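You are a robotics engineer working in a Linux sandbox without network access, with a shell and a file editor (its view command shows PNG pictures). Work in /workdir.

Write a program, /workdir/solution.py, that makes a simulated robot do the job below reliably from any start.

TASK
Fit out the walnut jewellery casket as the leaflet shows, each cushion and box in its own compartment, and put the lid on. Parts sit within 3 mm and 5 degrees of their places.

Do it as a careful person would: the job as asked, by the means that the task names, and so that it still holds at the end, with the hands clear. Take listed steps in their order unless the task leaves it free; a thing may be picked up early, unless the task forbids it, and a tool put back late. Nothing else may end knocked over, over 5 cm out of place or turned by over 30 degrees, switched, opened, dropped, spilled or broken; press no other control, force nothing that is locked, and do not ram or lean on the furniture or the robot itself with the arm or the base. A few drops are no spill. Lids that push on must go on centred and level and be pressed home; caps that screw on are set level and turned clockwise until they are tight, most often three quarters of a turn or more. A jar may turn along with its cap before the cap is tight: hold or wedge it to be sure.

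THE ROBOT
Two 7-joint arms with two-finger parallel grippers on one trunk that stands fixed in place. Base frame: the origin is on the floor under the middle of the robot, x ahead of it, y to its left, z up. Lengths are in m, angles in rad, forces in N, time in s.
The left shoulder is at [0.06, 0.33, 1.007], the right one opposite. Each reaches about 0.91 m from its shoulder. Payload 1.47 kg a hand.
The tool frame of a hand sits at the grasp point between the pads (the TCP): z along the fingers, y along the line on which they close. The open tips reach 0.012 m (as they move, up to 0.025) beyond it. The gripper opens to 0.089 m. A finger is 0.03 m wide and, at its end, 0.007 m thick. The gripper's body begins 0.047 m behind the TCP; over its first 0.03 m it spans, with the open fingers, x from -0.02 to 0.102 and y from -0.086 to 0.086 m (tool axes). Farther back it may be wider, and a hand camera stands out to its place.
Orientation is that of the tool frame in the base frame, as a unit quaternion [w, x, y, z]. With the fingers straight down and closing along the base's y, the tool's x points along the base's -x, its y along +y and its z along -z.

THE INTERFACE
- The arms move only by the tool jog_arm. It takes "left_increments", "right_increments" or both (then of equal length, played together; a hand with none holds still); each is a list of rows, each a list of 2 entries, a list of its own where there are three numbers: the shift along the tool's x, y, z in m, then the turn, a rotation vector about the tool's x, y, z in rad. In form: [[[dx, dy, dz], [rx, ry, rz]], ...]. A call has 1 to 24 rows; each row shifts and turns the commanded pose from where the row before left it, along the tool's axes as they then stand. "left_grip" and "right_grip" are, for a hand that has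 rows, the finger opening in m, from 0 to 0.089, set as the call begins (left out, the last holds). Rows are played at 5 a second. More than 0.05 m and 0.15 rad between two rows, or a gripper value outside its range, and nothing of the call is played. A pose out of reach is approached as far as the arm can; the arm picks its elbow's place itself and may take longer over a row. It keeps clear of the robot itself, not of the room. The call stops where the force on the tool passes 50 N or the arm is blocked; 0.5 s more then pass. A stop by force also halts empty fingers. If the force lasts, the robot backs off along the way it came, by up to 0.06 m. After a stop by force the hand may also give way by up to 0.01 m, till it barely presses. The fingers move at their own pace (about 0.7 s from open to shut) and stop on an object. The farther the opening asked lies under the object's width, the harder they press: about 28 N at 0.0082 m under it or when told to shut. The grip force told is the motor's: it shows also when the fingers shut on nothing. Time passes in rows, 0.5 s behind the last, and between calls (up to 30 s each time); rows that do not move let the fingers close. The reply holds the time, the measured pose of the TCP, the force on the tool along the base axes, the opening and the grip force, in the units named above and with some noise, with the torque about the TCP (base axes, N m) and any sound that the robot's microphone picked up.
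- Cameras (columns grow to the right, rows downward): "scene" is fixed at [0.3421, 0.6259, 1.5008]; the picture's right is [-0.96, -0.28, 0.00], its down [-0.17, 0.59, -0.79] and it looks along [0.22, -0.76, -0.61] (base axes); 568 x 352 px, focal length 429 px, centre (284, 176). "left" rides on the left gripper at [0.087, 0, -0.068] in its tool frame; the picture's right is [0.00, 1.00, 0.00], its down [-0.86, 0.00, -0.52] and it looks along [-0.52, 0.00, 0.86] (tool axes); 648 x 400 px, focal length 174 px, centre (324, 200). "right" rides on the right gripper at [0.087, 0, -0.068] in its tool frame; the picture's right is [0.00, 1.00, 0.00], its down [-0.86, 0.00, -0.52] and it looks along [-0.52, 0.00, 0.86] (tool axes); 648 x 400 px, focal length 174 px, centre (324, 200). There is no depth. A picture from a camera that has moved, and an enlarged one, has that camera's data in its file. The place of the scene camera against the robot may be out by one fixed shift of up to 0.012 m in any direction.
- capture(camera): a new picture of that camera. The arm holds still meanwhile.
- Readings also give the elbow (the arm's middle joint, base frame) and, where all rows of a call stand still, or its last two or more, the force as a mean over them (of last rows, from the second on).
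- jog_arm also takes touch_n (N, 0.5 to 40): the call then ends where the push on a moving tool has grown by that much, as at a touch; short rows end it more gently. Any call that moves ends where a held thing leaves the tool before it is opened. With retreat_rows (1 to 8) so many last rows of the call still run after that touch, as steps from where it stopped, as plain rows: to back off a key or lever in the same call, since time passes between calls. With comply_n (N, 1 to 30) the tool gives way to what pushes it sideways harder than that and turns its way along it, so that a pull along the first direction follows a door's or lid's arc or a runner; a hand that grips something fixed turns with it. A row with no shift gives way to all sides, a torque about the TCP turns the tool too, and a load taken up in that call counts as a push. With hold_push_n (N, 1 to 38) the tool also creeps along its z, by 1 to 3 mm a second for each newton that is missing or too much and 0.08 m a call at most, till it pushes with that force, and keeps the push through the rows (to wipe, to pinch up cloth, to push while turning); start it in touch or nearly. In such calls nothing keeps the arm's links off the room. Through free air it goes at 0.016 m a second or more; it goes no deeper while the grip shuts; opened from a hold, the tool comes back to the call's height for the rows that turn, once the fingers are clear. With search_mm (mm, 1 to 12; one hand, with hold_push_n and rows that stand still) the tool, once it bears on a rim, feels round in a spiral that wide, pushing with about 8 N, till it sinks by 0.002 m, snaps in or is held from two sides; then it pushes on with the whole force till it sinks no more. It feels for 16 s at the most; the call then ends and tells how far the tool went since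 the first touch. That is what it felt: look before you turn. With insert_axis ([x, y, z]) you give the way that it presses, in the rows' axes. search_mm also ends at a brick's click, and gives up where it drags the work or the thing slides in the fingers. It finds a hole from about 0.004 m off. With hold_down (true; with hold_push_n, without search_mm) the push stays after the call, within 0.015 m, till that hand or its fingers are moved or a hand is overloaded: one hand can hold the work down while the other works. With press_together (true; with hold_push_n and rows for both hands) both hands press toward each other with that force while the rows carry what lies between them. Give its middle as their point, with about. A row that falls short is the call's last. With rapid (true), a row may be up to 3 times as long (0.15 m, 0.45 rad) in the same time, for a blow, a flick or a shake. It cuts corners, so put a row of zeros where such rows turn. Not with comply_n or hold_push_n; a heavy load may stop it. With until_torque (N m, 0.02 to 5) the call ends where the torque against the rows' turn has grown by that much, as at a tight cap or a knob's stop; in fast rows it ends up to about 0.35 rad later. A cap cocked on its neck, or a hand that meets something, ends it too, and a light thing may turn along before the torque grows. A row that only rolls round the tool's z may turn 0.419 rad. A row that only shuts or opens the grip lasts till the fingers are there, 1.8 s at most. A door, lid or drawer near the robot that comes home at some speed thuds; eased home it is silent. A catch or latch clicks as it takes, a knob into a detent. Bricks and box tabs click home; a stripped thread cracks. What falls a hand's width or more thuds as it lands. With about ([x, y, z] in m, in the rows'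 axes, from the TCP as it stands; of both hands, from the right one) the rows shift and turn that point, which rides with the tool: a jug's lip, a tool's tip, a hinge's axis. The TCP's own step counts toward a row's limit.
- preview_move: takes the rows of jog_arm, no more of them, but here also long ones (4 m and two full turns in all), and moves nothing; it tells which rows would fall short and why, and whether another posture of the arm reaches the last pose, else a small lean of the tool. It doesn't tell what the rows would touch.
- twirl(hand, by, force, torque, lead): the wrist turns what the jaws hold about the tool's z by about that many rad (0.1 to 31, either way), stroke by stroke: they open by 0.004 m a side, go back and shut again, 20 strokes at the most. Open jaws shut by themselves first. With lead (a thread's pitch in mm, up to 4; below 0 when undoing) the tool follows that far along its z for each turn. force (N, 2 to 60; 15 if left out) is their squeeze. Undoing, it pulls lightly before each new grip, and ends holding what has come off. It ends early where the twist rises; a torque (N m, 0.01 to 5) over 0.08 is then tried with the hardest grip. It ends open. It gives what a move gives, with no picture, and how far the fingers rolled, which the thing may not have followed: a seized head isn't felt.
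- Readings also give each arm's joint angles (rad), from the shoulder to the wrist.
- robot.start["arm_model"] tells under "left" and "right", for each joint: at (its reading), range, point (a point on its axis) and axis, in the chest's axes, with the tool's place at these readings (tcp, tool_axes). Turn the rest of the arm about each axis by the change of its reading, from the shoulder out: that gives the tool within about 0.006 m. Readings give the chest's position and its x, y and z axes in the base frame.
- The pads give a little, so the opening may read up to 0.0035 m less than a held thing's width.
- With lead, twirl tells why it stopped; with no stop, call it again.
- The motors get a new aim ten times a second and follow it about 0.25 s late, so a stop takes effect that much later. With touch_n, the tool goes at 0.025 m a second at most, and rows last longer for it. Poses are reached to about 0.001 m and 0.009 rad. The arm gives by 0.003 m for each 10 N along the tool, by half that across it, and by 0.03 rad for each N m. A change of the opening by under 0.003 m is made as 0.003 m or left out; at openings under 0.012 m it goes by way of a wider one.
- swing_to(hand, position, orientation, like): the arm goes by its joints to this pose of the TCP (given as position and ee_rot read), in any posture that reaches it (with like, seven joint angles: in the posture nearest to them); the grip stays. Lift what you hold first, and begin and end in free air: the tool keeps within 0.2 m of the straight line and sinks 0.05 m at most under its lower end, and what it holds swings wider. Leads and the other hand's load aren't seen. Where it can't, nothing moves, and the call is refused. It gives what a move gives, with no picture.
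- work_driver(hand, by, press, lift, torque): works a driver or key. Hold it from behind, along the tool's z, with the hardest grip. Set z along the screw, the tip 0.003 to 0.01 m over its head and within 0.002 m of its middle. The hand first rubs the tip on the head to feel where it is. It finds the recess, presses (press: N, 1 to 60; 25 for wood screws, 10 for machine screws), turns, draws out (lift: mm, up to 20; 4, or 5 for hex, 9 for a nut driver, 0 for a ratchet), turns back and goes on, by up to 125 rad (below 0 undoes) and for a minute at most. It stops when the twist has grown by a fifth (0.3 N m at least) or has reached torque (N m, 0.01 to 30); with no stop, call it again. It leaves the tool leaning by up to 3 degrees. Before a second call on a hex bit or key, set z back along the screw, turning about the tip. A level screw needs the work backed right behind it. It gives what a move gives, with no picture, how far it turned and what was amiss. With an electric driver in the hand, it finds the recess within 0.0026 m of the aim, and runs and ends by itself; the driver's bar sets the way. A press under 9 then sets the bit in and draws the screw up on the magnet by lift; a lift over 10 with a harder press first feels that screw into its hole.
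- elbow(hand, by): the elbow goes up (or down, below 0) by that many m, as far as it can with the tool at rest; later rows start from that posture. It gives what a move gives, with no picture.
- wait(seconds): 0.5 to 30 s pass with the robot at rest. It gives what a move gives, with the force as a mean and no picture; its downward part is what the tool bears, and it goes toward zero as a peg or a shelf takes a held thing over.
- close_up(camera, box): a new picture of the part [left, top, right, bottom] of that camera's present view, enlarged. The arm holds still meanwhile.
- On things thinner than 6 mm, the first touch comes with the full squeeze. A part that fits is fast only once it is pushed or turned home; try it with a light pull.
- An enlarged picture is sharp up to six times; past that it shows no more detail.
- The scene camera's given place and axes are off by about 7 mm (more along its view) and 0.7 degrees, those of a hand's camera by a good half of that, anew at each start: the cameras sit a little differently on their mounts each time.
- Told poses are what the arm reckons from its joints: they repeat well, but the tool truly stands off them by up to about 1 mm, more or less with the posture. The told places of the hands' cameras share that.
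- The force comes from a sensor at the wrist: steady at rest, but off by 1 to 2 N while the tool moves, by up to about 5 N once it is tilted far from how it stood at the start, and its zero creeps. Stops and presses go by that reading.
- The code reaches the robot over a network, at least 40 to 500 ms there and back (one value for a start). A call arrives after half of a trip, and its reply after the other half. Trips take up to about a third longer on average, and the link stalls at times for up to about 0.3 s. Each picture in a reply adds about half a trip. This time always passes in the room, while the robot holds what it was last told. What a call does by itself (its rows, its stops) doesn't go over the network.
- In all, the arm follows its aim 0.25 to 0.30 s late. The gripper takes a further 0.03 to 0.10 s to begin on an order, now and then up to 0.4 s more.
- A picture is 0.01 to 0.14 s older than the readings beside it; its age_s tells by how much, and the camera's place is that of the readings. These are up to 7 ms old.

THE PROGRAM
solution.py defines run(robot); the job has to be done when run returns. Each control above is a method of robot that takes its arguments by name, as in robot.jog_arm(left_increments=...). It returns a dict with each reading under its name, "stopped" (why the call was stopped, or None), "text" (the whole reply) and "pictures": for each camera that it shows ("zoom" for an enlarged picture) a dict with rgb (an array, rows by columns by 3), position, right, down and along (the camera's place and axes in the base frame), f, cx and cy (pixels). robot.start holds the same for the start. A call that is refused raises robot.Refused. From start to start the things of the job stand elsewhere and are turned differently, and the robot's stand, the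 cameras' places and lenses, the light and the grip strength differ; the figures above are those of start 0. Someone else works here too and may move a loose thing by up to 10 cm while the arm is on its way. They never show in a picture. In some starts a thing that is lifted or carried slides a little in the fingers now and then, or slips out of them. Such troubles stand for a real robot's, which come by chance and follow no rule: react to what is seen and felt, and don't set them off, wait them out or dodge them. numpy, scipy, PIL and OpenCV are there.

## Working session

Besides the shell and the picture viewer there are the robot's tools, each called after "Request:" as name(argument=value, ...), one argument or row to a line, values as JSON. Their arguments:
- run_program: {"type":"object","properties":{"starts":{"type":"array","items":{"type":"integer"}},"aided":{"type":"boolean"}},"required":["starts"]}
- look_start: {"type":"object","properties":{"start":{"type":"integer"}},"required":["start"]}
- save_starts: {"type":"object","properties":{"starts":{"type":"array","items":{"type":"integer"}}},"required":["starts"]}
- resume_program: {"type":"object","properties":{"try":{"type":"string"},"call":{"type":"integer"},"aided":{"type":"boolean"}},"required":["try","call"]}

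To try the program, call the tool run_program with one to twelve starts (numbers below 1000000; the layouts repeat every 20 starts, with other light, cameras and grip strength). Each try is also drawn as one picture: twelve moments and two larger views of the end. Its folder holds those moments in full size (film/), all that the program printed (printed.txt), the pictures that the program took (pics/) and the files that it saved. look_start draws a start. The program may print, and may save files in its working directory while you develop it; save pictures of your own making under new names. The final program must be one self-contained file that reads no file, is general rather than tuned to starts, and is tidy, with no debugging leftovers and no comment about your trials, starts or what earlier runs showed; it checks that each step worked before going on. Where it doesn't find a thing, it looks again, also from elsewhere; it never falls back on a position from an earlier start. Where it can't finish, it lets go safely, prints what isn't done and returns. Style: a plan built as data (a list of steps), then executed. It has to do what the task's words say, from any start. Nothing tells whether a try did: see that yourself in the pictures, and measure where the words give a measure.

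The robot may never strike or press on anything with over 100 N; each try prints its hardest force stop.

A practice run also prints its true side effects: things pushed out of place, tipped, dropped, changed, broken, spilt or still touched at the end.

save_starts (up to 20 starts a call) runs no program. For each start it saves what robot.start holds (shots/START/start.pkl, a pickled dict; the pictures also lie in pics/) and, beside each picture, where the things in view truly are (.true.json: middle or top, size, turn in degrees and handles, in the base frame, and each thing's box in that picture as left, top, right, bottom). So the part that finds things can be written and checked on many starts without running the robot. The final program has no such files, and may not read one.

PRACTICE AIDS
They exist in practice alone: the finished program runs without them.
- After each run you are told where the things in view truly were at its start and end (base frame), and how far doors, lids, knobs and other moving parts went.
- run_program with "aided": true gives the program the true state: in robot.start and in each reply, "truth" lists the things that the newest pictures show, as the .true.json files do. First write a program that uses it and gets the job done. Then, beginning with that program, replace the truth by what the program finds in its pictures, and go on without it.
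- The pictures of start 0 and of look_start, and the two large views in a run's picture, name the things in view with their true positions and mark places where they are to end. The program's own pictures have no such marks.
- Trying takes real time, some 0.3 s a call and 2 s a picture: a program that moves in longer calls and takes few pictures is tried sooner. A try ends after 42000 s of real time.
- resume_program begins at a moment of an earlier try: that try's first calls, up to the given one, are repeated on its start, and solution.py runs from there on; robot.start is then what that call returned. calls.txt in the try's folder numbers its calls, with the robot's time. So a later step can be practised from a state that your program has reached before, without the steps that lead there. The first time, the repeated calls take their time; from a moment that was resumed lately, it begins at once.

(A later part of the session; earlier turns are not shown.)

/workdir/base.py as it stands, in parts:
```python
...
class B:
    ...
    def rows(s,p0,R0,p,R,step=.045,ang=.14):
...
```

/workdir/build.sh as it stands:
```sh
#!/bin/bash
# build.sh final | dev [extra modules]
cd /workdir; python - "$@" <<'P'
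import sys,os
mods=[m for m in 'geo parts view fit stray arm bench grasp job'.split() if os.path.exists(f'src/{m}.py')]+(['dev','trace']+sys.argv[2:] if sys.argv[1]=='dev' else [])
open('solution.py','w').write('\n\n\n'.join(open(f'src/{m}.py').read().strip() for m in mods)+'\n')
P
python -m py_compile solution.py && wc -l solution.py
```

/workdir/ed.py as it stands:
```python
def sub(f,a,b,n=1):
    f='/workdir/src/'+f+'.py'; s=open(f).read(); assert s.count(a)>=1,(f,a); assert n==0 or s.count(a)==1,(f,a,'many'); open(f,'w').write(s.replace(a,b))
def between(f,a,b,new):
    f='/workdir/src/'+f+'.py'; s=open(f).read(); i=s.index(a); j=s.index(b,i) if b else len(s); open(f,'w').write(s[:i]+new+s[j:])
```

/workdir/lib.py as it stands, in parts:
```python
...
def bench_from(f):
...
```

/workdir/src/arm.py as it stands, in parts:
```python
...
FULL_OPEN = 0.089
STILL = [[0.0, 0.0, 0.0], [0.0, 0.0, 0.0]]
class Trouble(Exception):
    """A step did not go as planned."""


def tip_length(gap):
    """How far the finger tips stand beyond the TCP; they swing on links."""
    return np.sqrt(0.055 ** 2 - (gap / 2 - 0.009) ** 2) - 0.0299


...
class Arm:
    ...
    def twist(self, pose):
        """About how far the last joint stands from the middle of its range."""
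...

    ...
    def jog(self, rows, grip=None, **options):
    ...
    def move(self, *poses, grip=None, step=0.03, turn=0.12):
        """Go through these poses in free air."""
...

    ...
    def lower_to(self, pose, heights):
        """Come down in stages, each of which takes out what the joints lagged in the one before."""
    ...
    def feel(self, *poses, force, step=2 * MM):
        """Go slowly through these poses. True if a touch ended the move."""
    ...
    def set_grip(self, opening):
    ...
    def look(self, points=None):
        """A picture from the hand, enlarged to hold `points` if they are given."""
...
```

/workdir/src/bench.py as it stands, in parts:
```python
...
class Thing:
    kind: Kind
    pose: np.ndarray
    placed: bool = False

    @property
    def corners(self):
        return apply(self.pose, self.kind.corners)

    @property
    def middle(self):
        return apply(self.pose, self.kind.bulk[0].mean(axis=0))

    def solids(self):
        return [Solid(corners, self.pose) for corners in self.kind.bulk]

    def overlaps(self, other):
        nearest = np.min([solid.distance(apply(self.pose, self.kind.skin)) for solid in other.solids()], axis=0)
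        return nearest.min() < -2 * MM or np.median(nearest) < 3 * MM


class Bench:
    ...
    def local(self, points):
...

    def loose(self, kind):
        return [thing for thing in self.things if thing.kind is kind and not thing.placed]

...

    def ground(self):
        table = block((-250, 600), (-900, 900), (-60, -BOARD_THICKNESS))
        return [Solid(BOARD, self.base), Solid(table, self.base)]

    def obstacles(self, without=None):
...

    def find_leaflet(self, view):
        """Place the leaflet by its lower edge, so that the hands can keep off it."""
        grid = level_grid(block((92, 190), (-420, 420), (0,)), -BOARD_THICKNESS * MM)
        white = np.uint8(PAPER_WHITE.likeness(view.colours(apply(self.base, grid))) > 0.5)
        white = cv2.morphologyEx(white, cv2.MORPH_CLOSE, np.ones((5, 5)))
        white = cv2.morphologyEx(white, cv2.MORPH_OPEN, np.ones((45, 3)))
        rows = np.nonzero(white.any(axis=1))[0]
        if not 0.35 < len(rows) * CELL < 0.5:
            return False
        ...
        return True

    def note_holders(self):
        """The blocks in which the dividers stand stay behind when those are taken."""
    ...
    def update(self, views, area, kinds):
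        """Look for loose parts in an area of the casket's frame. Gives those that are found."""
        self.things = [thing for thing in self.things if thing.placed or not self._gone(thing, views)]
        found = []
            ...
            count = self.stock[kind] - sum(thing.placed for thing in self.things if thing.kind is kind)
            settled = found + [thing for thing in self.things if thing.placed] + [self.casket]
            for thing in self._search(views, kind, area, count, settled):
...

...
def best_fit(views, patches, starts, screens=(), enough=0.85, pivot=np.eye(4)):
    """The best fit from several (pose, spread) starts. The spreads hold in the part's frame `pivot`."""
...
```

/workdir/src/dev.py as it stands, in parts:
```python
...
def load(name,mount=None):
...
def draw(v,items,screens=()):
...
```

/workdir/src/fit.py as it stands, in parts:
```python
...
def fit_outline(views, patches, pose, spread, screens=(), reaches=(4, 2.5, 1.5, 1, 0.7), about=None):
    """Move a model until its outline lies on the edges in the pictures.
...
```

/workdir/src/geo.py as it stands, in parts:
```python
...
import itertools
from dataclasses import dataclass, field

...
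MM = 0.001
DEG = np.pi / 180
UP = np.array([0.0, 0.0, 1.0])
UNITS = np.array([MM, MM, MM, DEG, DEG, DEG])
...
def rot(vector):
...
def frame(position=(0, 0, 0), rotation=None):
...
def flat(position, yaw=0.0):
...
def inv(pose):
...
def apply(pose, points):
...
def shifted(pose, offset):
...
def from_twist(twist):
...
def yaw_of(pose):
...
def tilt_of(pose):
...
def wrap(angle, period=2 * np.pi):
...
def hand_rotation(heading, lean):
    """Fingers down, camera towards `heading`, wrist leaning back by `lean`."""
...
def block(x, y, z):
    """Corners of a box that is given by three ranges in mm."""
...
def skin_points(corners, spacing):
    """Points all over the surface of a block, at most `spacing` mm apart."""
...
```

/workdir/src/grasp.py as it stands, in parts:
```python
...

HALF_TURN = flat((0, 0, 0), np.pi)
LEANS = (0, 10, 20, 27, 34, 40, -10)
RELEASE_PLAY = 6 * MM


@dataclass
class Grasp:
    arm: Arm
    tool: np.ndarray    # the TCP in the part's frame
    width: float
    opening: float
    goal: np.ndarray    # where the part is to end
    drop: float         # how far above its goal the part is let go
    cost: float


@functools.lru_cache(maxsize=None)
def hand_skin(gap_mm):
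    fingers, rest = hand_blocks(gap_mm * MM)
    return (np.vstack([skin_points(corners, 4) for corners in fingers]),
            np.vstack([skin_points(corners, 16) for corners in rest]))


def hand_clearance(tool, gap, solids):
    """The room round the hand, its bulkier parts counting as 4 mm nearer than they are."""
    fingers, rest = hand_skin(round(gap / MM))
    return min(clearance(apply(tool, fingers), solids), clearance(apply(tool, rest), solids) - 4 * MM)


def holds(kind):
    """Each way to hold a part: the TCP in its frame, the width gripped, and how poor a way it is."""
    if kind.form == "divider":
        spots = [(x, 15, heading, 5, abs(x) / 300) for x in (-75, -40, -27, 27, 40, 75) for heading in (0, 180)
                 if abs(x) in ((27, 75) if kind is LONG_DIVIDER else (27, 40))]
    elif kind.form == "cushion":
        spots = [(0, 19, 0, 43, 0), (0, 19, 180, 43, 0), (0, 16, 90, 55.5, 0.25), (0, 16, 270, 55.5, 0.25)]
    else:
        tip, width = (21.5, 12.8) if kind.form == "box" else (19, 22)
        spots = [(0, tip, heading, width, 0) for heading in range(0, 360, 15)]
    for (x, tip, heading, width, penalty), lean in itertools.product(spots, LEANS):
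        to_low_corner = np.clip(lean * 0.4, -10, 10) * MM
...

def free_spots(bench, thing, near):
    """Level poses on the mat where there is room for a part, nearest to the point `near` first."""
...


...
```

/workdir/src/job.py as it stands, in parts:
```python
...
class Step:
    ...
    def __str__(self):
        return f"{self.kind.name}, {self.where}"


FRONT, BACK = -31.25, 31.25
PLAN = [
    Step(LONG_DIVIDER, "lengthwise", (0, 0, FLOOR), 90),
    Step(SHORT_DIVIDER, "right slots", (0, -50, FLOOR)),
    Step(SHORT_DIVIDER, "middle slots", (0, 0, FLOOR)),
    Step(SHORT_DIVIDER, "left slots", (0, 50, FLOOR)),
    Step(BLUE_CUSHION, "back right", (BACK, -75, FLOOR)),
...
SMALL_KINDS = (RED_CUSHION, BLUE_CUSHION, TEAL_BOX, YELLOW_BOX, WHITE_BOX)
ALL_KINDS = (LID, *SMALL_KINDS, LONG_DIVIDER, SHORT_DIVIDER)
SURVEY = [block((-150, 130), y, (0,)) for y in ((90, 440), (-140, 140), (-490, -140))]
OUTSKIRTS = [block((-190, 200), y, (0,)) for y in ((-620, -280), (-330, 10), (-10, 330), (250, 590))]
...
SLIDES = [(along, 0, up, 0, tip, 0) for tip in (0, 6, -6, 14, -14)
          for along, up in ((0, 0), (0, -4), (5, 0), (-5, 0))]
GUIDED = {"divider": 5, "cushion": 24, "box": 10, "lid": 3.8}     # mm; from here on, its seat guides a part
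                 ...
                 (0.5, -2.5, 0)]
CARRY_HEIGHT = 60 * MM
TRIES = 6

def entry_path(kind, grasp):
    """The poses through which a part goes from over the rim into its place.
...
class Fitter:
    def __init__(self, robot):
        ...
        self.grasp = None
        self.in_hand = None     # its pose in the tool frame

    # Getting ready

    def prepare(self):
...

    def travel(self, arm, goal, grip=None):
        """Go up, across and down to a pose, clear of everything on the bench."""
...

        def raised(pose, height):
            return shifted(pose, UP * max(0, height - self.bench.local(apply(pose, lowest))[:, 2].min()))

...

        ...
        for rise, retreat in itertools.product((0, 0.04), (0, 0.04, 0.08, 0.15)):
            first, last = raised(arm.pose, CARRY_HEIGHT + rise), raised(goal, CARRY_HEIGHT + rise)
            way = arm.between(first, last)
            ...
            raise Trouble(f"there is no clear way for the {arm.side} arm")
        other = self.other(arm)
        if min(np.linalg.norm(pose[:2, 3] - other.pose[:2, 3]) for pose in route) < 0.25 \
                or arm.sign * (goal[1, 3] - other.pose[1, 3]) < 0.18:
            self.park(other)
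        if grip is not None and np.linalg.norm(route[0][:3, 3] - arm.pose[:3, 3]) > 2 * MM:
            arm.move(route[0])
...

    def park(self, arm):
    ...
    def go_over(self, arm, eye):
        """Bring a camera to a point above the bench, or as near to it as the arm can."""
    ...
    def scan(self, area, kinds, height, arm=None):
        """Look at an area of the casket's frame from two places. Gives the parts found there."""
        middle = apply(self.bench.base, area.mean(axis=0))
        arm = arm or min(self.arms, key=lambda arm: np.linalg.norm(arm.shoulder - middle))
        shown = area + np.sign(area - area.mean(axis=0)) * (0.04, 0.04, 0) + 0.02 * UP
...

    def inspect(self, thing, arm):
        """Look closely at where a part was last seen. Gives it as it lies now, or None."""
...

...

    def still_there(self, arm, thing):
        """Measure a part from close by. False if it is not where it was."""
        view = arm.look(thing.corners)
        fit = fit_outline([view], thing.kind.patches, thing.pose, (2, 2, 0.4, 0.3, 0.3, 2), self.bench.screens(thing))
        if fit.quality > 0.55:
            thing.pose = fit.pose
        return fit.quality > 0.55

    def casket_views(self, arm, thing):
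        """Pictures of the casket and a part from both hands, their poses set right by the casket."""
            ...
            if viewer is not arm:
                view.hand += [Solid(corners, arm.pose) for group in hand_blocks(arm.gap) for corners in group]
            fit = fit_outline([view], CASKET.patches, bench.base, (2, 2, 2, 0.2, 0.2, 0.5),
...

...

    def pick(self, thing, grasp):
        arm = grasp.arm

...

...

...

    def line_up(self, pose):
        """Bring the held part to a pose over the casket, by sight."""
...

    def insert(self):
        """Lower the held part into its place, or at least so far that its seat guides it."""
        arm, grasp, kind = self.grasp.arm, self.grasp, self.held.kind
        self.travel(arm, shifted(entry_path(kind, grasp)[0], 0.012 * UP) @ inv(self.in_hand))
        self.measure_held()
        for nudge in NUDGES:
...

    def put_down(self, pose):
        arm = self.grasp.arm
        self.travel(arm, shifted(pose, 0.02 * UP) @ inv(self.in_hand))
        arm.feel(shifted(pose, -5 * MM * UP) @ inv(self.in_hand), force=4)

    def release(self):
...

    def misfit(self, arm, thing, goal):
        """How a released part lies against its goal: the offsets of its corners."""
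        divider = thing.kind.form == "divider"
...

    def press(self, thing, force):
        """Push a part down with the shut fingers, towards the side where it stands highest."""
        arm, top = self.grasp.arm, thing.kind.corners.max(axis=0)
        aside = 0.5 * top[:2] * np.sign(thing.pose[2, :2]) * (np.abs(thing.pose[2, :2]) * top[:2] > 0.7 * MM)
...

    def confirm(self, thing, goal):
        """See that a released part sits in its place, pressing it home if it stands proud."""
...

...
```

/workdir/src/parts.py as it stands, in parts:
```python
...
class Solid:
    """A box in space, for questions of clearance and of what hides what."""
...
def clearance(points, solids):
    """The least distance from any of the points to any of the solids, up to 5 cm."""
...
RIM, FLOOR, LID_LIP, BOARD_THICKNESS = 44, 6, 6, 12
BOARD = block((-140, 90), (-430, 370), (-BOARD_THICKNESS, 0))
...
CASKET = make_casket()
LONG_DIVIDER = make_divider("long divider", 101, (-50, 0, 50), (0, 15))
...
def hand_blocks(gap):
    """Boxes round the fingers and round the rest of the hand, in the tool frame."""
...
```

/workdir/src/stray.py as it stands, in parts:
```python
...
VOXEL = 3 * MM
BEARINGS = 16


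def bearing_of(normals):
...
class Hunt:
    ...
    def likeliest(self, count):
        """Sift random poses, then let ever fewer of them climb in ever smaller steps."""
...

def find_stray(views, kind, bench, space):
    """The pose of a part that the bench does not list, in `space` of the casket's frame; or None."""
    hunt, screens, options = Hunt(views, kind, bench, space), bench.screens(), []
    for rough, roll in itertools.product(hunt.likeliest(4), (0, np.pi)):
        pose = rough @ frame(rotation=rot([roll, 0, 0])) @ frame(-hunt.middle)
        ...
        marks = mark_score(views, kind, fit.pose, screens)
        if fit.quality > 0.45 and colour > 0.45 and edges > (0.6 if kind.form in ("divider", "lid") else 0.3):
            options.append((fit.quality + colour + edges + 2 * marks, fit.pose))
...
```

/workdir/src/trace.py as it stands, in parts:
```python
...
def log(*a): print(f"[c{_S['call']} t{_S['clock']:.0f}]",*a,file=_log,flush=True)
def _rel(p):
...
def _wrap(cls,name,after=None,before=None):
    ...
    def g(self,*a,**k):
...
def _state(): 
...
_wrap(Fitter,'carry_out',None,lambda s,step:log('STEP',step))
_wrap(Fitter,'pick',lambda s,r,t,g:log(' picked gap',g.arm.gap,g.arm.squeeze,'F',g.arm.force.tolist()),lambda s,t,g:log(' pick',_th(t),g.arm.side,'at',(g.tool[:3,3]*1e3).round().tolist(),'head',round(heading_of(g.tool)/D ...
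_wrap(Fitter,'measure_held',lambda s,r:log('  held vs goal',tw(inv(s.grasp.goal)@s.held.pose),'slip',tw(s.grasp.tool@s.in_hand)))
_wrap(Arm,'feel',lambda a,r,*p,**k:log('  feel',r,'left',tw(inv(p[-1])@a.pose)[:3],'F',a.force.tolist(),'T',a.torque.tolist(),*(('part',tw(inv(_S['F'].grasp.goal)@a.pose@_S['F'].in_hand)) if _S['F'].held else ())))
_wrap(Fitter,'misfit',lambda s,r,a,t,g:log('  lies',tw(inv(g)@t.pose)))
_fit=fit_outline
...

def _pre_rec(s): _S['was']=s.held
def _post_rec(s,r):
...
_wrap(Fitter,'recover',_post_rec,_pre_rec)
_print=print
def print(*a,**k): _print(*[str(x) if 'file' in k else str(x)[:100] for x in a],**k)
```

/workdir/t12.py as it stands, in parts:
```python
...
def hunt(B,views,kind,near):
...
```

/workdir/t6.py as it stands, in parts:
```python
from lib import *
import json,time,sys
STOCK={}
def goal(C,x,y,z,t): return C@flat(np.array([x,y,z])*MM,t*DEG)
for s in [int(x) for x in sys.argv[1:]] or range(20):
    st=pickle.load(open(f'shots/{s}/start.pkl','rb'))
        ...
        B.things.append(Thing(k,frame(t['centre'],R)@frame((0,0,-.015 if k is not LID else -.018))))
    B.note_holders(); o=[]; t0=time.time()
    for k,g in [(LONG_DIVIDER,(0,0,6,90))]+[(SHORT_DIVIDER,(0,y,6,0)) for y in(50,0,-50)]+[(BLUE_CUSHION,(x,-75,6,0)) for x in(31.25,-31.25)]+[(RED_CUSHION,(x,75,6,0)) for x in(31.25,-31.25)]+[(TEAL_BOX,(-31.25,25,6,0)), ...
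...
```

```bash
cd /workdir && cp src/grasp.py /tmp/grasp_old.py && cat > /tmp/e6.py <<'P'
import sys; sys.path.insert(0,'/workdir')
from ed import *
between('grasp','HALF_TURN =','def free_spots','''HALF_TURN = flat((0, 0, 0), np.pi)
SIDES = [frame(rotation=turn.round()) for turn in Rotation.create_group("O").as_matrix()]
LEANS = (0, 10, 20, 27, 34, 40, -10)
ROOMS = ((2.5 * MM, 14 * MM), (1.5 * MM, 8 * MM), (0.5 * MM, 5 * MM))   # round the hand, and between the fingers
RELEASE_PLAY = 6 * MM


@dataclass(eq=False)
class Grasp:
    tool: np.ndarray            # the TCP in the part's frame
    way: np.ndarray             # the side of the part from which the hand comes
    width: float
    cost: float
    arm: Arm = None
    opening: float = None
    goal: np.ndarray = None     # where the hand takes the part
    drop: float = 0.0           # how far above its goal the part is let go

    def at(self, pose, distance=0.0):
        """The TCP for a part at this pose, with the hand still `distance` away."""
        return pose @ shifted(self.tool, distance * self.way)


@functools.lru_cache(maxsize=None)
def hand_skin(gap_mm):
    fingers, rest = hand_blocks(gap_mm * MM)
    return (np.vstack([skin_points(corners, 4) for corners in fingers]),
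            np.vstack([skin_points(corners, 16) for corners in rest]))


def hand_solids(tool, gap):
    return [Solid(corners, tool) for group in hand_blocks(gap) for corners in group]


def hand_clearance(tool, gap, solids):
    """The room round the hand, its bulkier parts counting as 4 mm nearer than they are."""
    fingers, rest = hand_skin(round(gap / MM))
    return min(clearance(apply(tool, fingers), solids), clearance(apply(tool, rest), solids) - 4 * MM)


def leaning_holds(side, x, tip, heading, width, penalty, leans):
    """Grasps from above in the frame `side`, with the pads' lowest corner at the height `tip` (mm, degrees)."""
    for lean in leans:
        to_low_corner = np.clip(lean * 0.4, -10, 10) * MM
        rise = (15 * MM - abs(to_low_corner)) * abs(np.sin(lean * DEG))
        tool = frame((x * MM, 0, tip * MM + rise), hand_rotation(heading * DEG, lean * DEG)) \\
            @ frame((to_low_corner, 0, -tip_length(width * MM)))
        yield Grasp(side @ tool, side[:3, 2], width * MM, penalty + abs(lean - 5) / 70)


def top_holds(kind, leans=LEANS):
    """The ways to hold a part that allow it to be put in its place."""
    if kind.form == "divider":
        spots = [(x, 15, heading, 5, abs(x) / 300) for x in (-75, -40, -27, 27, 40, 75) for heading in (0, 180)
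                 if abs(x) in ((27, 75) if kind is LONG_DIVIDER else (27, 40))]
    elif kind.form == "cushion":
        spots = [(0, 19, 0, 43, 0), (0, 19, 180, 43, 0), (0, 16, 90, 55.5, 0.25), (0, 16, 270, 55.5, 0.25)]
    else:
        tip, width = (21.5, 12.8) if kind.form == "box" else (19, 22)
        spots = [(0, tip, heading, width, 0) for heading in range(0, 360, 15)]
    return [hold for spot in spots for hold in leaning_holds(np.eye(4), *spot, leans)]


def side_holds(thing):
    """The ways to hold a fallen part by its body, whichever of its sides is up."""
    body, holds = thing.kind.bulk[0], []
    for side in SIDES:
        length, width, height = np.ptp(body, axis=0) @ np.abs(side[:3, :3]) / MM
        if tilt_of(thing.pose @ side) < 55 * DEG and width < 60 and height < 60:
            for along, bite in itertools.product((0, -0.17, 0.17, -0.35, 0.35), (11, 7, 4.2)):
                spot = (along * length, height / 2 - bite, 0, width, abs(along) / 2 - bite / 20)
                holds += leaning_holds(shifted(side, body.mean(axis=0)), *spot, (0, 15, 30, 45, -15))
    return holds


def comfort(arm, tool):
    """The cost of a pose of the hand at the bench; infinite if the arm should not go there."""
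    strain = arm.strain(tool) if tool[2, 2] < -0.65 else 1
    return strain ** 3 / 2 if strain < 1 else np.inf


def with_pick_cost(grasps, thing):
    """Those grasps that their arms can reach where the part lies, the easiest first."""
    grasps = [replace(grasp, cost=grasp.cost + comfort(grasp.arm, grasp.at(thing.pose, 0.03))
                      + max(0, -grasp.arm.sign * thing.pose[1, 3])) for grasp in grasps]
    return sorted((grasp for grasp in grasps if grasp.cost < np.inf), key=lambda grasp: grasp.cost)


def towards(goal, arms, holds):
    """The grasps with which an arm can reach a goal, either way round, the easiest first."""
    grasps = [replace(hold, arm=arm, goal=end, cost=hold.cost + comfort(arm, hold.at(end, 0.045)))
              for hold, arm, end in itertools.product(holds, arms, (goal, goal @ HALF_TURN))]
    return sorted((grasp for grasp in grasps if grasp.cost < np.inf), key=lambda grasp: grasp.cost)


def clear_at_pick(grasps, thing, solids):
    """Those grasps that have room where the part lies, the roomy ones first."""
    for (room, play), grasp in itertools.product(ROOMS, grasps):
        if all(hand_clearance(grasp.at(thing.pose, distance), grasp.width + play, solids) > room
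               for distance in (0, 0.012, 0.03)):
            yield replace(grasp, opening=grasp.width + play, cost=grasp.cost - room / MM)


def clear_at_goal(grasps, bench, kind, solids):
    """Those grasps that have room at their goal. A cushion is let go with the fingers over the rim."""
    for grasp in grasps:
        drop = 0.0
        if kind.form == "cushion" and bench.in_casket(grasp.goal[:3, 3]):
            tips = bench.local(apply(grasp.at(grasp.goal), hand_skin(round(grasp.width / MM))[0]))
            drop = (RIM + 1.6) * MM - tips[:, 2].min()
        if hand_clearance(grasp.at(grasp.goal, drop), grasp.width + RELEASE_PLAY, solids) > 1.2 * MM:
            yield replace(grasp, drop=drop)


def choose_grasp(bench, arms, thing, goal, holds=None):
    """The easiest grasp that takes a part from where it lies to `goal`, or None."""
    solids = bench.obstacles(thing)
    grasps = with_pick_cost(towards(goal, arms, holds or top_holds(thing.kind)), thing)
    return next(clear_at_goal(clear_at_pick(grasps, thing, solids), bench, thing.kind, solids), None)


def meeting_pose(bench, solids, first, second):
    """Where a part can pass from one hand to the other, each coming from its own side; or None."""
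    across = first.tool[:3, 2] - second.tool[:3, 2]
    square = Rotation.align_vectors([(0, second.arm.sign, 0)], [across])[0].as_matrix()
    between_hands = frame(-(first.tool[:3, 3] + second.tool[:3, 3]) / 2)
    poses = [frame(bench.at(-45, y, 0), rot(UP * yaw * DEG) @ rot([0, spin * DEG, 0]) @ square) @ between_hands
             for y, yaw, spin in itertools.product((0, -80, 80), (0, -30, 30), range(0, 360, 15))]

    def effort(pose):
        tools = [(grasp.arm, shifted(grasp.at(pose), 0.12 * UP)) for grasp in (first, second)]
        if any(tool[2, 2] > 0.1 or abs(tool[2, 1]) > 0.8 or arm.strain(tool) > 0.8 for arm, tool in tools):
            return np.inf
        return sum(arm.strain(tool) ** 2 + (1 + tool[2, 2]) ** 2 + abs(arm.twist(tool)) / 10 for arm, tool in tools)

    ranked = sorted(zip(map(effort, poses), poses), key=lambda option: option[0])[:10]
    for (cost, pose), height in itertools.product(ranked, (0.1, 0.125, 0.15)):
        pose = shifted(pose, height * UP)
        if cost < np.inf and all(hand_clearance(grasp.at(pose), FULL_OPEN, solids) > 12 * MM
                                 for grasp in (first, second)):
            return pose
    return None


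def choose_hand_over(bench, arms, thing, goal):
    """One grasp that lifts a part off its side and holds it out, and one that takes it on to `goal`; or None."""
    solids = bench.obstacles(thing)
    onward = {arm: list(clear_at_goal(towards(goal, [arm], top_holds(thing.kind)), bench, thing.kind, solids))
              for arm in arms}
    lifts = with_pick_cost([replace(hold, arm=arm) for hold in side_holds(thing) for arm in arms], thing)
    for first in clear_at_pick(lifts, thing, solids):
        giver = hand_solids(first.tool, first.width) + hand_solids(first.tool, first.width + 10 * MM)
        for second in onward[arms[first.arm is arms[0]]][:40]:
            second = replace(second, opening=second.width + 14 * MM)
            if first.way @ second.way < 0.5 and first.tool[:3, 2] @ second.tool[:3, 2] < 0.4 and all(
                    hand_clearance(second.at(np.eye(4), distance), second.opening, giver) > 4 * MM
                    for distance in (0, 0.02, 0.04)):
                pose = meeting_pose(bench, solids, first, second)
                if pose is not None:
                    return replace(first, goal=pose), second
    return None


''')
sub('geo','import dataclass, field','import dataclass, field, replace')
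sub('bench','''    def loose(self, kind):''','''    def in_casket(self, point):
        return np.all(np.abs(self.local(point))[:2] < CASKET.corners.max(axis=0)[:2])

    def loose(self, kind):''')
sub('job','[Solid(corners, arm.pose) for group in hand_blocks(arm.gap) for corners in group]','hand_solids(arm.pose, arm.gap)')
P
python /tmp/e6.py; python -c "import scipy,numpy,cv2;print(scipy.__version__,numpy.__version__,cv2.__version__)"
python - <<'P'
s=open('/workdir/t6.py').read()
i=s.index("for s in [int"); j=s.index("    B.note_holders()")
body=s[i:j].split('\n',1)[1]
open('/workdir/lay.py','w').write("from lib import *\nimport json,time,sys\nSTOCK={}\ndef layout(s):\n"+body+"    B.note_holders(); return B,A\n")
P
cat > t14.py <<'P'
from lay import *
import glob
def d(gr): return f"{gr.arm.side[0]}{np.arccos(-gr.tool[:3,2]@gr.way)/DEG:.0f}p{(gr.opening-gr.width)*1000:.0f}w{gr.width*1e3:.0f}"
for f in sorted(glob.glob('runs/*/found*.pkl')):
    n=int(f.split('start')[1].split('/')[0])%20
    B0,A=layout(n); B,_,pose,(kind,)=bench_from(f.replace('found','lost')); p,extra=pickle.load(open(f,'rb'))
    B.things=[t for t in B.things if not np.allclose(t.pose,pose)]; th=Thing(kind,p); B.things.append(th)
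    B.blocks=B0.blocks
    for b in B.blocks: b.to_own=b.to_own@B0.base@inv(B.base)
    st=[s for s in PLAN if s.kind is kind][-1]; G=B.base@flat(np.multiply(st.place,MM),st.turn*DEG)
    t0=time.time(); g=choose_grasp(B,A,th,G); w=g and d(g)
    if not g:
        h=choose_hand_over(B,A,th,G); w=h and 'HO '+d(h[0])+' '+d(h[1])
    print(f[14:-4],kind.name,np.round(B.local(th.middle)*1e3),round(tilt_of(p)/DEG),w,round(time.time()-t0,1))
P
export OMP_NUM_THREADS=1 OPENBLAS_NUM_THREADS=1; python t14.py 2>&1 | tail -40 & python t6.py > /tmp/t6.txt; wait; grep -c . /tmp/t6.txt; grep -E "FAIL|>>" /tmp/t6.txt
```

```text
1.16.1 2.3.5 4.12.0
10/found203 lid [-70. 209.   6.] 1 l10p14w22 0.0
108/found108 red cushion [  67. -343.   24.] 17 r20p14w43 0.0
104/found081 blue cushion [  13. -150.   14.] 3 r0p14w56 0.0
104/found089 blue cushion [-31. -76.  21.] 1 None 2.6
104/found097 red cushion [-16. -73.  50.] 0 l10p14w43 0.0
104/found108 teal box [-68.  66.  54.] 0 l0p14w13 0.0
104/found116 yellow box [ 30. -25.  15.] 3 l10p8w13 0.2
104/found124 white box [22. 41. 46.] 1 l10p14w13 0.0
104/found132 lid [ 4. 78. 57.] 11 l10p14w22 0.0
105/found037 short divider [  13. -220.   15.] 1 r27p14w5 0.0
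105/found045 short divider [ -40. -150.   33.] 66 HO r15p14w30 l20p14w5 0.2
105/found053 blue cushion [ -59. -338.   38.] 33 r20p14w43 0.0
105/found061 yellow box [-88. 136.  10.] 1 l20p14w13 0.0
105/found069 lid [ 12. 250.   7.] 0 l10p14w22 0.0
107/found025 long divider [ 0. -8. 40.] 11 l0p14w5 0.0
107/found033 short divider [-112. -207.    8.] 115 None 0.4
107/found041 short divider [ -42. -220.   14.] 0 l0p14w5 0.0
107/found049 blue cushion [ -79. -271.   22.] 9 r10p14w56 0.0
107/found057 yellow box [ 20. -22.  16.] 1 l0p14w13 0.0
107/found065 lid [  9. 249.   7.] 0 l0p14w22 0.0
109/found349 blue cushion [ 38. -99.  59.] 1 r0p14w43 0.0
109/found357 blue cushion [-16. -31.  20.] 179 HO r0p14w43 l10p14w43 0.2
109/found373 red cushion [-50. -70.  56.] 17 r0p14w43 0.0
109/found381 teal box [-63.  83.  54.] 0 l0p14w13 0.1
109/found389 yellow box [ 30. -18.  31.] 45 HO r0p14w43 l10p14w13 0.7
109/found397 white box [-26. 158.  24.] 0 l10p14w13 0.1
109/found405 lid [ 5. 51. 55.] 4 l10p14w22 0.0
111/found025 long divider [  65. -256.   14.] 1 r0p14w5 0.0
111/found033 short divider [ -42. -220.   14.] 0 r10p14w5 0.0
111/found041 short divider [   1. -151.   28.] 80 HO r15p14w30 l0p14w5 0.2
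111/found049 blue cushion [-30. -75.  20.] 3 None 1.8
111/found057 yellow box [-123.  172.   10.] 1 r10p14w13 0.0
111/found065 lid [ 0. -0. 45.] 0 r10p14w22 0.0
123/found127 yellow box [-120.  164.   10.] 1 l0p14w13 0.1
126/found047 short divider [ -97. -222.   15.] 1 l10p14w5 0.0
126/found079 blue cushion [  20. -155.   19.] 16 l10p14w56 0.0
20
```

```bash
cd /workdir && cat > /tmp/e7.py <<'P'
import sys; sys.path.insert(0,'/workdir')
from ed import *
between('grasp','def side_holds','def comfort','''def side_holds(thing):
    """The ways to hold a fallen part by its body, whichever of its sides is up.

    A divider may also be taken aslant, by two opposite edges, where one of these lies too low for a square grip.
    """
    body, holds = thing.kind.bulk[0], []
    slants = (0, 8, -8, 16, -16, 24, -24) if thing.kind.form == "divider" else (0,)
    for side, slant in itertools.product(SIDES, np.array(slants) * DEG):
        length, width, height = np.ptp(body, axis=0) @ np.abs(side[:3, :3]) / MM
        turned = frame(body.mean(axis=0), side[:3, :3] @ rot([slant, 0, 0]))
        if max(width, height) < 60 and tilt_of(thing.pose @ turned) <= tilt_of(thing.pose @ side) < 55 * DEG:
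            cos, sin = np.cos(slant), abs(np.sin(slant))
            for along, bite in itertools.product((0, -0.17, 0.17, -0.35, 0.35), (11, 7, 4.2, 3.2)):
                holds += leaning_holds(turned, along * length, (height * cos - width * sin) / 2 - bite, 0,
                                       width * cos + height * sin, abs(along) / 2 + 3 / bite + 2 * sin,
                                       (0, 15, 30, 45, -15))
    return holds


''')
sub('grasp','''    for (room, play), grasp in itertools.product(ROOMS, grasps):
        if all(hand_clearance(grasp.at(thing.pose, distance), grasp.width + play, solids) > room
               for distance in (0, 0.012, 0.03)):
''','''    solids, ground = bench.obstacles(thing), bench.ground()
    for (room, play), grasp in itertools.product(ROOMS, grasps):
        if hand_clearance(grasp.at(thing.pose), grasp.width + play, ground) > 0 and all(
                hand_clearance(grasp.at(thing.pose, distance), grasp.width + play, solids) > room
                for distance in (0, 0.012, 0.03)):
''')
sub('grasp','def clear_at_pick(grasps, thing, solids):','def clear_at_pick(grasps, bench, thing):')
sub('grasp','clear_at_pick(grasps, thing, solids), bench','clear_at_pick(grasps, bench, thing), bench')
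sub('grasp','clear_at_pick(lifts, thing, solids)','clear_at_pick(lifts, bench, thing)')
sub('grasp','''        giver = hand_solids(first.tool, first.width) + hand_solids(first.tool, first.width + 10 * MM)
''','''        giver = [solid for distance, play in ((0, 0), (0, 10 * MM), (0.025, 10 * MM))
                 for solid in hand_solids(first.at(np.eye(4), distance), first.width + play)]
''')
between('bench','    def ground(self','    def find_leaflet','''    def ground(self, sunk=0.0):
        table = block((-250, 600), (-900, 900), (-60, -BOARD_THICKNESS))
        return [Solid(corners, shifted(self.base, -sunk * UP)) for corners in (BOARD, table)]

    def obstacles(self, without=None):
        """What the hands keep clear of. The finger tips may come nearer to the ground than to the rest."""
        clutter = Solid(block((170, 600), (-900, 900), (-20, 50)), self.base)
        return self.screens(without) + self.blocks + self.ground(2.5 * MM) + [clutter]

''')
sub('bench','''    placed: bool = False
''','''    placed: bool = False
    stray: bool = False     # it has fallen or been pushed, and may lie in any way
''')
sub('bench','''    def overlaps(self, other):''','''    def offsets(self, goal):
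        return self.corners - apply(goal, self.kind.corners)

    def sits_at(self, goal):
        offsets = self.offsets(goal)
        return offsets[:, 2].max() < 1.6 * MM and np.linalg.norm(offsets, axis=1).mean() < 2.8 * MM

    def overlaps(self, other):''')
sub('bench','if thing.placed or not self._gone','if thing.placed or thing.stray or not self._gone')
sub('bench','[thing for thing in self.things if thing.placed] + [self.casket]','[thing for thing in self.things if thing.placed or thing.stray] + [self.casket]')
between('grasp','def free_spots',None,'''def free_spots(bench, thing, near, up=UP):
    """Poses on the mat where there is room for a part with its side `up` on top, nearest to `near` first."""
    solids = bench.screens(thing) + bench.blocks
    over_board = Solid(np.vstack([BOARD, BOARD + UP]), bench.base)
    lie = inv(max(SIDES, key=lambda side: side[:3, 2] @ up))
    lie = shifted(lie, -apply(lie, thing.kind.corners)[:, 2].min() * UP)
    spots = [bench.at(x, y, 0) for x in (-108, -70, -15, 40) for y in range(-390, 340, 40)]
    for spot in sorted(spots, key=lambda spot: np.linalg.norm(spot - near)):
        poses = [flat(spot, yaw_of(bench.base) + turn * DEG) @ lie for turn in range(0, 180, 30)]
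        for pose in sorted(poses, key=lambda pose: abs(wrap(yaw_of(pose) - yaw_of(thing.pose), np.pi))):
            skin = apply(pose, thing.kind.skin)
            if over_board.distance(skin).max() < 0 and clearance(skin, solids) > 3 * MM:
                yield pose


def way_stations(bench, arms, thing, goal):
    """Free spots on the mat from which a part can be brought to `goal`."""
    for spot in itertools.islice(free_spots(bench, thing, bench.at(-70, 0, 0)), 40):
        start, thing.pose = thing.pose, spot
        onward = choose_grasp(bench, arms, thing, goal)
        thing.pose = start
        if onward:
            yield spot


def choose_moves(bench, arms, thing, goal):
    """The one or two grasps that bring a part to `goal`, or else to a way station; or None."""
    for target in itertools.chain([goal], itertools.islice(way_stations(bench, arms, thing, goal), 12)):
        grasp = choose_grasp(bench, arms, thing, target)
        grasps = [grasp] if grasp else tilt_of(thing.pose) > 35 * DEG and choose_hand_over(bench, arms, thing, target)
        if grasps:
            return grasps
    return None


def set_down_place(bench, grasp, thing):
    """The nearest free spot on which the part in a hand can be laid, or None."""
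    solids = bench.obstacles(thing)
    for spot in free_spots(bench, thing, grasp.arm.pose[:3, 3], grasp.way):
        for pose in (spot, flat(spot[:3, 3], np.pi) @ frame(rotation=spot[:3, :3])):
            if grasp.arm.strain(grasp.at(pose)) < 1 \\
                    and hand_clearance(grasp.at(pose), grasp.width + RELEASE_PLAY, solids) > 2 * MM:
                return pose
    return None
''')
sub('stray','def find_stray(views, kind, bench, space):','def find_stray(views, kind, bench, space, hints=()):')
sub('stray','''    for rough, roll in itertools.product(hunt.likeliest(4), (0, np.pi)):''','''    roughs = hunt.likeliest(4) + [hint @ frame(hunt.middle) for hint in hints]
    for rough, roll in itertools.product(roughs, (0, np.pi)):''')
sub('stray','''        if fit.quality > 0.45 and colour > 0.45 and edges > (0.6 if kind.form in ("divider", "lid") else 0.3):''',
'''        plain = kind.form == "divider" and marks < 0.02
        if fit.quality > 0.45 and colour > 0.45 and edges > LEAST_EDGES[kind.form] and not plain:''')
sub('stray','BEARINGS = 16\n','BEARINGS = 16\nLEAST_EDGES = {"divider": 0.57, "cushion": 0.25, "box": 0.35, "lid": 0.55}\n')

# ---- job
sub('job','''        self.in_hand = None     # its pose in the tool frame
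''','''        self.in_hand = None     # its pose in the tool frame
        self.taken_from = None
        self.in_work = None     # the part last touched, until it is known to lie well
''')
between('job','    def travel(self','        def raised','''    def nearest_arm(self, point):
        return min(self.arms, key=lambda arm: np.linalg.norm(arm.shoulder - point))

    def carry_height(self):
        """How high the held part goes: clear of the rim even if it has tipped in the fingers."""
        corners = apply(self.in_hand, self.held.kind.corners) - 0.02 * UP
        return (RIM + 9) * MM + 0.17 * np.linalg.norm(corners, axis=1).max()

    def travel(self, arm, goal, grip=None):
        """Go up, across and down to a pose, clear of everything on the bench."""
        gap, other = max(arm.gap, grip or 0), self.other(arm)
        holder = self.held and self.grasp.arm
        carried = holder is arm
        lowest = apply(self.in_hand, self.held.kind.skin) if carried else hand_skin(round(gap / MM))[0]
        level = self.carry_height() if carried else (RIM + 16) * MM
        solids = self.bench.obstacles(carried and self.held)
        if holder is other:
            solids += hand_solids(other.pose, other.gap)
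        if arm.skew > 0.9 and not carried:
            self.park(arm)

''')
sub('job','raised(arm.pose, CARRY_HEIGHT + rise), raised(goal, CARRY_HEIGHT + rise)','raised(arm.pose, level + rise), raised(goal, level + rise)')
sub('job','CARRY_HEIGHT = 60 * MM\n','')
between('job','''        other = self.other(arm)
        if min(np.linalg''','        if grip is not None and np','''        in_the_way = min(np.linalg.norm(pose[:2, 3] - other.pose[:2, 3]) for pose in route) < 0.25 \\
            or arm.sign * (goal[1, 3] - other.pose[1, 3]) < 0.18
        if in_the_way and holder is not other:
            self.park(other)
''')
sub('job','arm = arm or min(self.arms, key=lambda arm: np.linalg.norm(arm.shoulder - middle))','arm = arm or self.nearest_arm(middle)')
between('job','    def inspect(self','    def still_there','''    def hunt(self, kind, near, margin):
        """Look from four sides for a part that lies anyhow, within `margin` mm of a point. Gives it, or None."""
        bench, arm, views = self.bench, self.nearest_arm(near), []
        x, y, _ = bench.local(near) / MM
        half = margin + kind.corners[:, :2].max() / MM
        xs, ys = np.clip((x - half, x + half), -200, 240), (y - half, y + half)
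        for back, aside in ((100, -70), (100, 70), (0, 60), (0, -60)):
            self.go_over(arm, bench.at(x - back, y + aside, 200 + margin / 3))
            views.append(arm.look(apply(bench.base, block(xs, ys, (0, RIM)))))
        hints = [seat for seat in self.open_seats(kind) if np.linalg.norm(seat[:3, 3] - near) < margin * MM]
        pose = find_stray(views, kind, bench, block(xs, ys, (-16, 110)), hints)
        if pose is None:
            return None
        bench.things.append(Thing(kind, pose, stray=True))
        return bench.things[-1]

    def inspect(self, thing, arm):
        """Look closely at where a part was last seen. Gives it as it lies now, or None."""
        if thing.stray:
            self.bench.things.remove(thing)
            return self.hunt(thing.kind, thing.middle, 45)
        corners = self.bench.local(thing.corners) / MM
        area = block(*zip(corners.min(axis=0)[:2] - 35, corners.max(axis=0)[:2] + 35), (0,))
        found = self.scan(area, dict.fromkeys((*SMALL_KINDS, thing.kind)), 0.2, arm)
        if thing in self.bench.things:
            self.bench.things.remove(thing)
        return min((other for other in found if other.kind is thing.kind),
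                   key=lambda other: np.linalg.norm(other.middle - thing.middle), default=None)

    def handiest(self, kind, goal):
        """The loose part to take next, and the arm for it. One that lies on the casket comes first."""
        choices = []
        for thing in self.bench.loose(kind):
            grasp = choose_grasp(self.bench, self.arms, thing, goal)
            clear_of_casket = not any(map(self.bench.in_casket, apply(thing.pose, kind.skin)))
            choices.append(((clear_of_casket, grasp.cost if grasp else np.inf), thing, grasp and grasp.arm))
        return min(choices, key=lambda choice: choice[0])[1:]

    def find(self, kind, goal):
        """A loose part of this kind, freshly measured. The search widens until one is found."""
        bench, last_seen, areas = self.bench, goal[:3, 3], SURVEY + OUTSKIRTS
        for _ in range(16):
            if bench.loose(kind):
                thing, arm = self.handiest(kind, goal)
                fresh = self.inspect(thing, arm)
                if fresh:
                    return fresh
                if np.linalg.norm(thing.middle - last_seen) > 10 * MM:
                    self.hunt(kind, thing.middle, 120)
                last_seen = thing.middle
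            elif areas:
                areas.sort(key=lambda area: -np.linalg.norm(area.mean(axis=0) - bench.local(last_seen)))
                area = areas.pop()
                self.scan(area, ALL_KINDS, 0.26)
                if not bench.loose(kind):
                    self.hunt(kind, apply(bench.base, area.mean(axis=0)), 150)
        raise Hopeless(f"no {kind.name} was found")

''')
between('job','    def pick(self','    def line_up','''    def take(self, thing, grasp):
        """Close the fingers on a part, having seen that it is between them."""
        arm = grasp.arm
        self.travel(arm, grasp.at(thing.pose, 0.03), grasp.opening)
        if not self.still_there(arm, thing):
            raise Trouble(f"the {thing.kind.name} is not where it was")
        arm.lower_to(grasp.at(thing.pose, 0.02), (5, 0))
        if arm.feel(grasp.at(thing.pose), force=4, step=3 * MM) \\
                and np.linalg.norm((arm.pose - grasp.at(thing.pose))[:3, 3]) > 1.5 * MM:
            raise Trouble(f"the fingers met something at the {thing.kind.name}")
        if not self.still_there(arm, thing):
            raise Trouble(f"the {thing.kind.name} is not between the fingers")
        arm.move(grasp.at(thing.pose))
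        arm.set_grip(grasp.width - 8.5 * MM)
        if abs(arm.gap - grasp.width) > 3 * MM:
            arm.set_grip(grasp.opening)
            raise Trouble(f"the fingers did not close on the {thing.kind.name}")
        self.held, self.grasp, self.in_hand = thing, grasp, inv(grasp.tool)

    def pick(self, thing, grasp):
        self.take(thing, grasp)
        self.in_work, self.taken_from = thing, thing.pose
        grasp.arm.move(shifted(grasp.arm.pose, 0.02 * UP), step=0.005)

    def hand_over(self, second):
        """Hold the part out, and take it with the other hand."""
        first, thing = self.grasp, self.held
        self.travel(first.arm, first.goal @ inv(self.in_hand))
        self.measure_held(loose=True)
        self.travel(second.arm, second.at(thing.pose, 0.08), second.opening)
        try:
            self.take(thing, second)
            first.arm.set_grip(first.width + 10 * MM)
        finally:
            idle = first if self.grasp is second else second
            idle.arm.move(shifted(idle.arm.pose, thing.pose[:3, :3] @ idle.way * 0.08), step=0.01)
            self.park(idle.arm)

    def measure_held(self, loose=False):
        """Find how the part has slid between the pads; if it is held `loose`, also how it has rolled."""
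        grasp, arm, thing = self.grasp, self.grasp.arm, self.held
        if arm.gap < grasp.width - 3 * MM:
            raise Trouble(f"the {thing.kind.name} has left the fingers")
        thing.pose = arm.pose @ self.in_hand
        views = self.casket_views(arm, thing)
        closing, up = np.array([0, -1, 0]), grasp.way @ grasp.tool[:3, :3]
        pads = arm.pose @ frame(0.02 * UP, np.column_stack([np.cross(closing, up), closing, up]))
        pivot = inv(thing.pose) @ pads
        spread = (3, 1.5, 3, 10 if loose else 0.1, 4, 0.5 if thing.kind.form in ("divider", "cushion") else 5)
        starts = [(pads @ from_twist(UNITS * slide) @ inv(pivot), spread) for slide in SLIDES]
        screens = self.bench.screens(thing)
        fit = best_fit(views, thing.kind.patches, starts, screens, 0.72, pivot)
        fit = fit_outline(views, thing.kind.patches, fit.pose, spread, screens, (1, 0.7, 0.5), fit.pose @ pivot)
        if fit.quality < 0.5:
            raise Trouble(f"the {thing.kind.name} does not show in the fingers")
        thing.pose, self.in_hand = fit.pose, inv(arm.pose) @ fit.pose

''')
sub('job','''        fit = fit_outline([view], thing.kind.patches, thing.pose, (2, 2, 0.4, 0.3, 0.3, 2), self.bench.screens(thing))
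''','''        view.hand += hand_solids(self.other(arm).pose, self.other(arm).gap)
        spread = (2, 2, 2 if self.held else 0.4, 0.3, 0.3, 2)
        fit = fit_outline([view], thing.kind.patches, thing.pose, spread, self.bench.screens(thing),
                          about=frame(thing.middle))
''')
sub('job','''        self.travel(arm, shifted(entry_path(kind, grasp)[0], 0.012 * UP) @ inv(self.in_hand))
''','''        above = shifted(entry_path(kind, grasp)[0], (self.carry_height() - (RIM + 3) * MM) * UP)
        self.travel(arm, above @ inv(self.in_hand))
''')
sub('job','self.travel(arm, shifted(pose, 0.02 * UP) @ inv(self.in_hand))','self.travel(arm, shifted(pose, 0.035 * UP) @ inv(self.in_hand))')
sub('job','''    def misfit(self, arm, thing, goal):
        """How a released part lies against its goal: the offsets of its corners."""''','''    def measure_seated(self, arm, thing, goal):
        """Find how a part lies that was let go at its goal."""''')
sub('job','''        thing.pose = fit.pose
        return thing.corners - apply(goal, thing.kind.corners)
''','''        thing.pose = fit.pose
''')
sub('trace',"'misfit'","'measure_seated'")
sub('job','''    def press(self, thing, force):''','''    def press(self, arm, thing, force):''')
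sub('job','arm, top = self.grasp.arm, thing.kind.corners.max(axis=0)','top = thing.kind.corners.max(axis=0)')
between('job','    def confirm(self',None,'''    def confirm(self, arm, thing, goal, push):
        """See that a released part sits in its place, pressing it home if it needs a `push` or stands proud."""
        for force in (push, 6, 14, 25):
            if force:
                self.press(arm, thing, force)
            self.measure_seated(arm, thing, goal)
            if thing.sits_at(goal):
                thing.pose, thing.placed = goal, True
                return
        raise Trouble(f"the {thing.kind.name} does not sit in its place")

    def empty_hands(self):
        """Lay down what is still held, and lift the hands clear."""
        if self.held:
            arm = self.grasp.arm
            arm.rest()
            if arm.gap > self.grasp.width - 3 * MM:
                arm.rise(0.04)
                place = set_down_place(self.bench, self.grasp, self.held)
                try:
                    self.put_down(self.taken_from if place is None else place)
                except Trouble:
                    arm.feel(shifted(arm.pose, -0.2 * UP), force=4, step=4 * MM)
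            self.release()
        for arm in self.arms:
            height = self.bench.local(arm.pose[:3, 3])[2]
            if height < 0.09:
                arm.rise(0.1 - height)

    def recover(self):
        """After something went wrong, free the hands and see what became of the part."""
        self.empty_hands()
        thing, self.in_work = self.in_work, None
        if thing:
            self.bench.things.remove(thing)
            self.hunt(thing.kind, thing.middle, 120)

    # The steps

    def is_done(self, step):
        return any(thing.placed and thing.kind is step.kind
                   and np.allclose(thing.pose[:3, 3], step.goal(self.bench)[:3, 3]) for thing in self.bench.things)

    def open_seats(self, kind):
        return [step.goal(self.bench) for step in PLAN if step.kind is kind and not self.is_done(step)]

    def settle(self, thing, push):
        """Finish a part that has fallen into a place of its kind. False if it lies in none."""
        for seat, turn in itertools.product(self.open_seats(thing.kind), (np.eye(4), HALF_TURN)):
            seat = seat @ turn
            if thing.sits_at(seat) and not push:
                thing.pose, thing.placed = seat, True
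                return True
            if np.all(np.abs(thing.offsets(seat)) < (5 * MM, 5 * MM, (GUIDED[thing.kind.form] + 2) * MM)):
                grasps = towards(seat, self.arms, top_holds(thing.kind))
                grasp = next(clear_at_goal(grasps, self.bench, thing.kind, self.bench.obstacles(thing)), grasps[0])
                self.travel(grasp.arm, grasp.at(grasp.goal, grasp.drop + 0.05), grasp.width + RELEASE_PLAY)
                self.in_work = thing
                self.confirm(grasp.arm, thing, seat, push)
                return True
        return False

    def attempt(self, step):
        """Bring a part to its place, or else to where it is better to take."""
        goal = step.goal(self.bench)
        thing = self.find(step.kind, goal)
        if self.settle(thing, step.push):
            return
        grasps = choose_moves(self.bench, self.arms, thing, goal)
        if not grasps:
            raise Trouble(f"no hand can take the {thing.kind.name} from where it lies")
        self.pick(thing, grasps[0])
        if len(grasps) > 1:
            self.hand_over(grasps[1])
        if np.allclose(self.grasp.goal[:3, 3], goal[:3, 3]):
            self.insert()
            self.release()
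            self.confirm(self.grasp.arm, thing, self.grasp.goal, step.push)
        else:
            self.put_down(self.grasp.goal)
            self.release()

    def carry_out(self, step):
        for number in range(TRIES):
            if self.is_done(step):
                return
            try:
                if number:
                    self.recover()
                self.attempt(step)
                self.in_work = None
            except Trouble as trouble:
                print(f"{step}: {trouble}")
        if not self.is_done(step):
            raise Hopeless(f"gave up after {TRIES} tries")


def run(robot):
    fitter = Fitter(robot)
    todo = list(PLAN)
    try:
        fitter.prepare()
        while todo:
            fitter.carry_out(todo[0])
            todo.pop(0)
        print("The casket is fitted out and its lid is on.")
    except (Trouble, Hopeless, robot.Refused) as trouble:
        print(f"Stopped: {trouble}. Not done: {'; '.join(map(str, todo))}")
    if fitter.bench:
        fitter.empty_hands()
        for arm in fitter.arms:
            with contextlib.suppress(Trouble):
                fitter.park(arm)
''')
sub('job','''        return f"{self.kind.name}, {self.where}"
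''','''        return f"{self.kind.name}, {self.where}"

    def goal(self, bench):
        return bench.base @ flat(np.multiply(self.place, MM), self.turn * DEG)
''')
sub('job','TRIES = 6','TRIES = 8')
sub('arm','''    """A step did not go as planned."""
''','''    """A step did not go as planned."""


class Hopeless(Exception):
    """A step cannot be done, and trying again will not help."""
''')
between('trace','def _pre_rec','_print=print','''_fs=find_stray
def find_stray(views,kind,bench,space,hints=()):
    _S['quiet']=1; pickle.dump((_state(),[v.n for v in views],(space,hints),[kind.name]),open(f'hunt{views[0].n:03d}.pkl','wb'))
    p=_fs(views,kind,bench,space,hints); _S['quiet']=0
    log(' HUNT',views[0].n,kind.name,None if p is None else (np.round(bench.local(Thing(kind,p).middle)*1e3).tolist(),'yaw',round(yaw_of(inv(bench.base)@p)/DEG),'tilt',round(tilt_of(p)/DEG)))
    if p is not None:
        for v in views: cv2.imwrite(f'f{v.n:03d}.jpg',draw(v,[(kind.patches,p)],bench.screens()))
    return p
_wrap(Fitter,'hand_over',None,lambda s,g:log(' HANDOVER',_rel(s.grasp.at(s.grasp.goal)),_rel(g.at(s.grasp.goal))))
''')
sub('trace',"_wrap(Fitter,'pick',","_wrap(Fitter,'take',")
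sub('trace',"np.arccos(-g.tool[2,2])","np.arccos(np.clip(-g.tool[:3,2]@g.way,-1,1))")
open('/workdir/src/drops.py','w').write('''# dev only: open the fingers in mid carry, to exercise the recovery
_D={'rng':None,'todo':0}
_ins=Fitter.insert
def _insert(F):
    if _D['todo']:
        _D['todo']=0; a=F.grasp.arm; jog=a.jog; frac=_D['rng'].uniform(.1,1)
        def cut(rows,grip=None,**o):
            del a.jog; n=max(1,int((len(rows)-2)*frac)); jog(rows[:n]); jog(rows[n:n+2]+[STILL]*2,F.grasp.width+.025); a.rise(.03); a.set_grip(F.grasp.width-.008)
            raise Trouble(f'DROP at {frac:.2f}')
        a.jog=cut
    _ins(F)
Fitter.insert=_insert
_co=Fitter.carry_out
def _carry(F,step):
    _D['rng']=_D['rng'] or np.random.default_rng(int(F.bench.base[0,3]*1e6)); i=PLAN.index(step)
    if i>=LAST: raise Hopeless('test over')
    _D['todo']=i>=FIRST; _co(F,step)
Fitter.carry_out=_carry
FIRST,LAST=0,4
''')
P
python /tmp/e7.py; export OMP_NUM_THREADS=1 OPENBLAS_NUM_THREADS=1; python t14.py 2>&1 | grep -E "None|HO|Err|line"; ./build.sh dev drops
```

```text
104/found089 blue cushion [-31. -76.  21.] 1 None 3.9
105/found045 short divider [ -40. -150.   33.] 66 HO r15p14w30 l20p14w5 0.3
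107/found033 short divider [-112. -207.    8.] 115 HO rnanp14w29 l0p14w5 0.4
109/found357 blue cushion [-16. -31.  20.] 179 HO r0p14w43 l10p14w43 0.2
109/found389 yellow box [ 30. -18.  31.] 45 HO r0p14w43 l10p14w13 0.8
111/found041 short divider [   1. -151.   28.] 80 HO r15p14w30 l0p14w5 0.3
111/found049 blue cushion [-30. -75.  20.] 3 None 2.8
1980 solution.py
```

```bash
cd /workdir
cat > lg.sh <<'P'
#!/bin/bash
# lg.sh rundir... : short story of a run
for d in "$@"; do echo "== $d"; grep -E "STEP|TROUBLE|HUNT|HANDOVER| pick " $d/log.txt | sed -E 's/ t[0-9]+\]/]/; s/\.0([],])/\1/g; s/([0-9])\.[0-9]+([],])/\1\2/g; s/, /,/g; s/ drop [0-9.]+//; s/(short|long) divider//' | cut -c1-${W:-125}; done
P
chmod +x lg.sh
```

```text
(no output)
```

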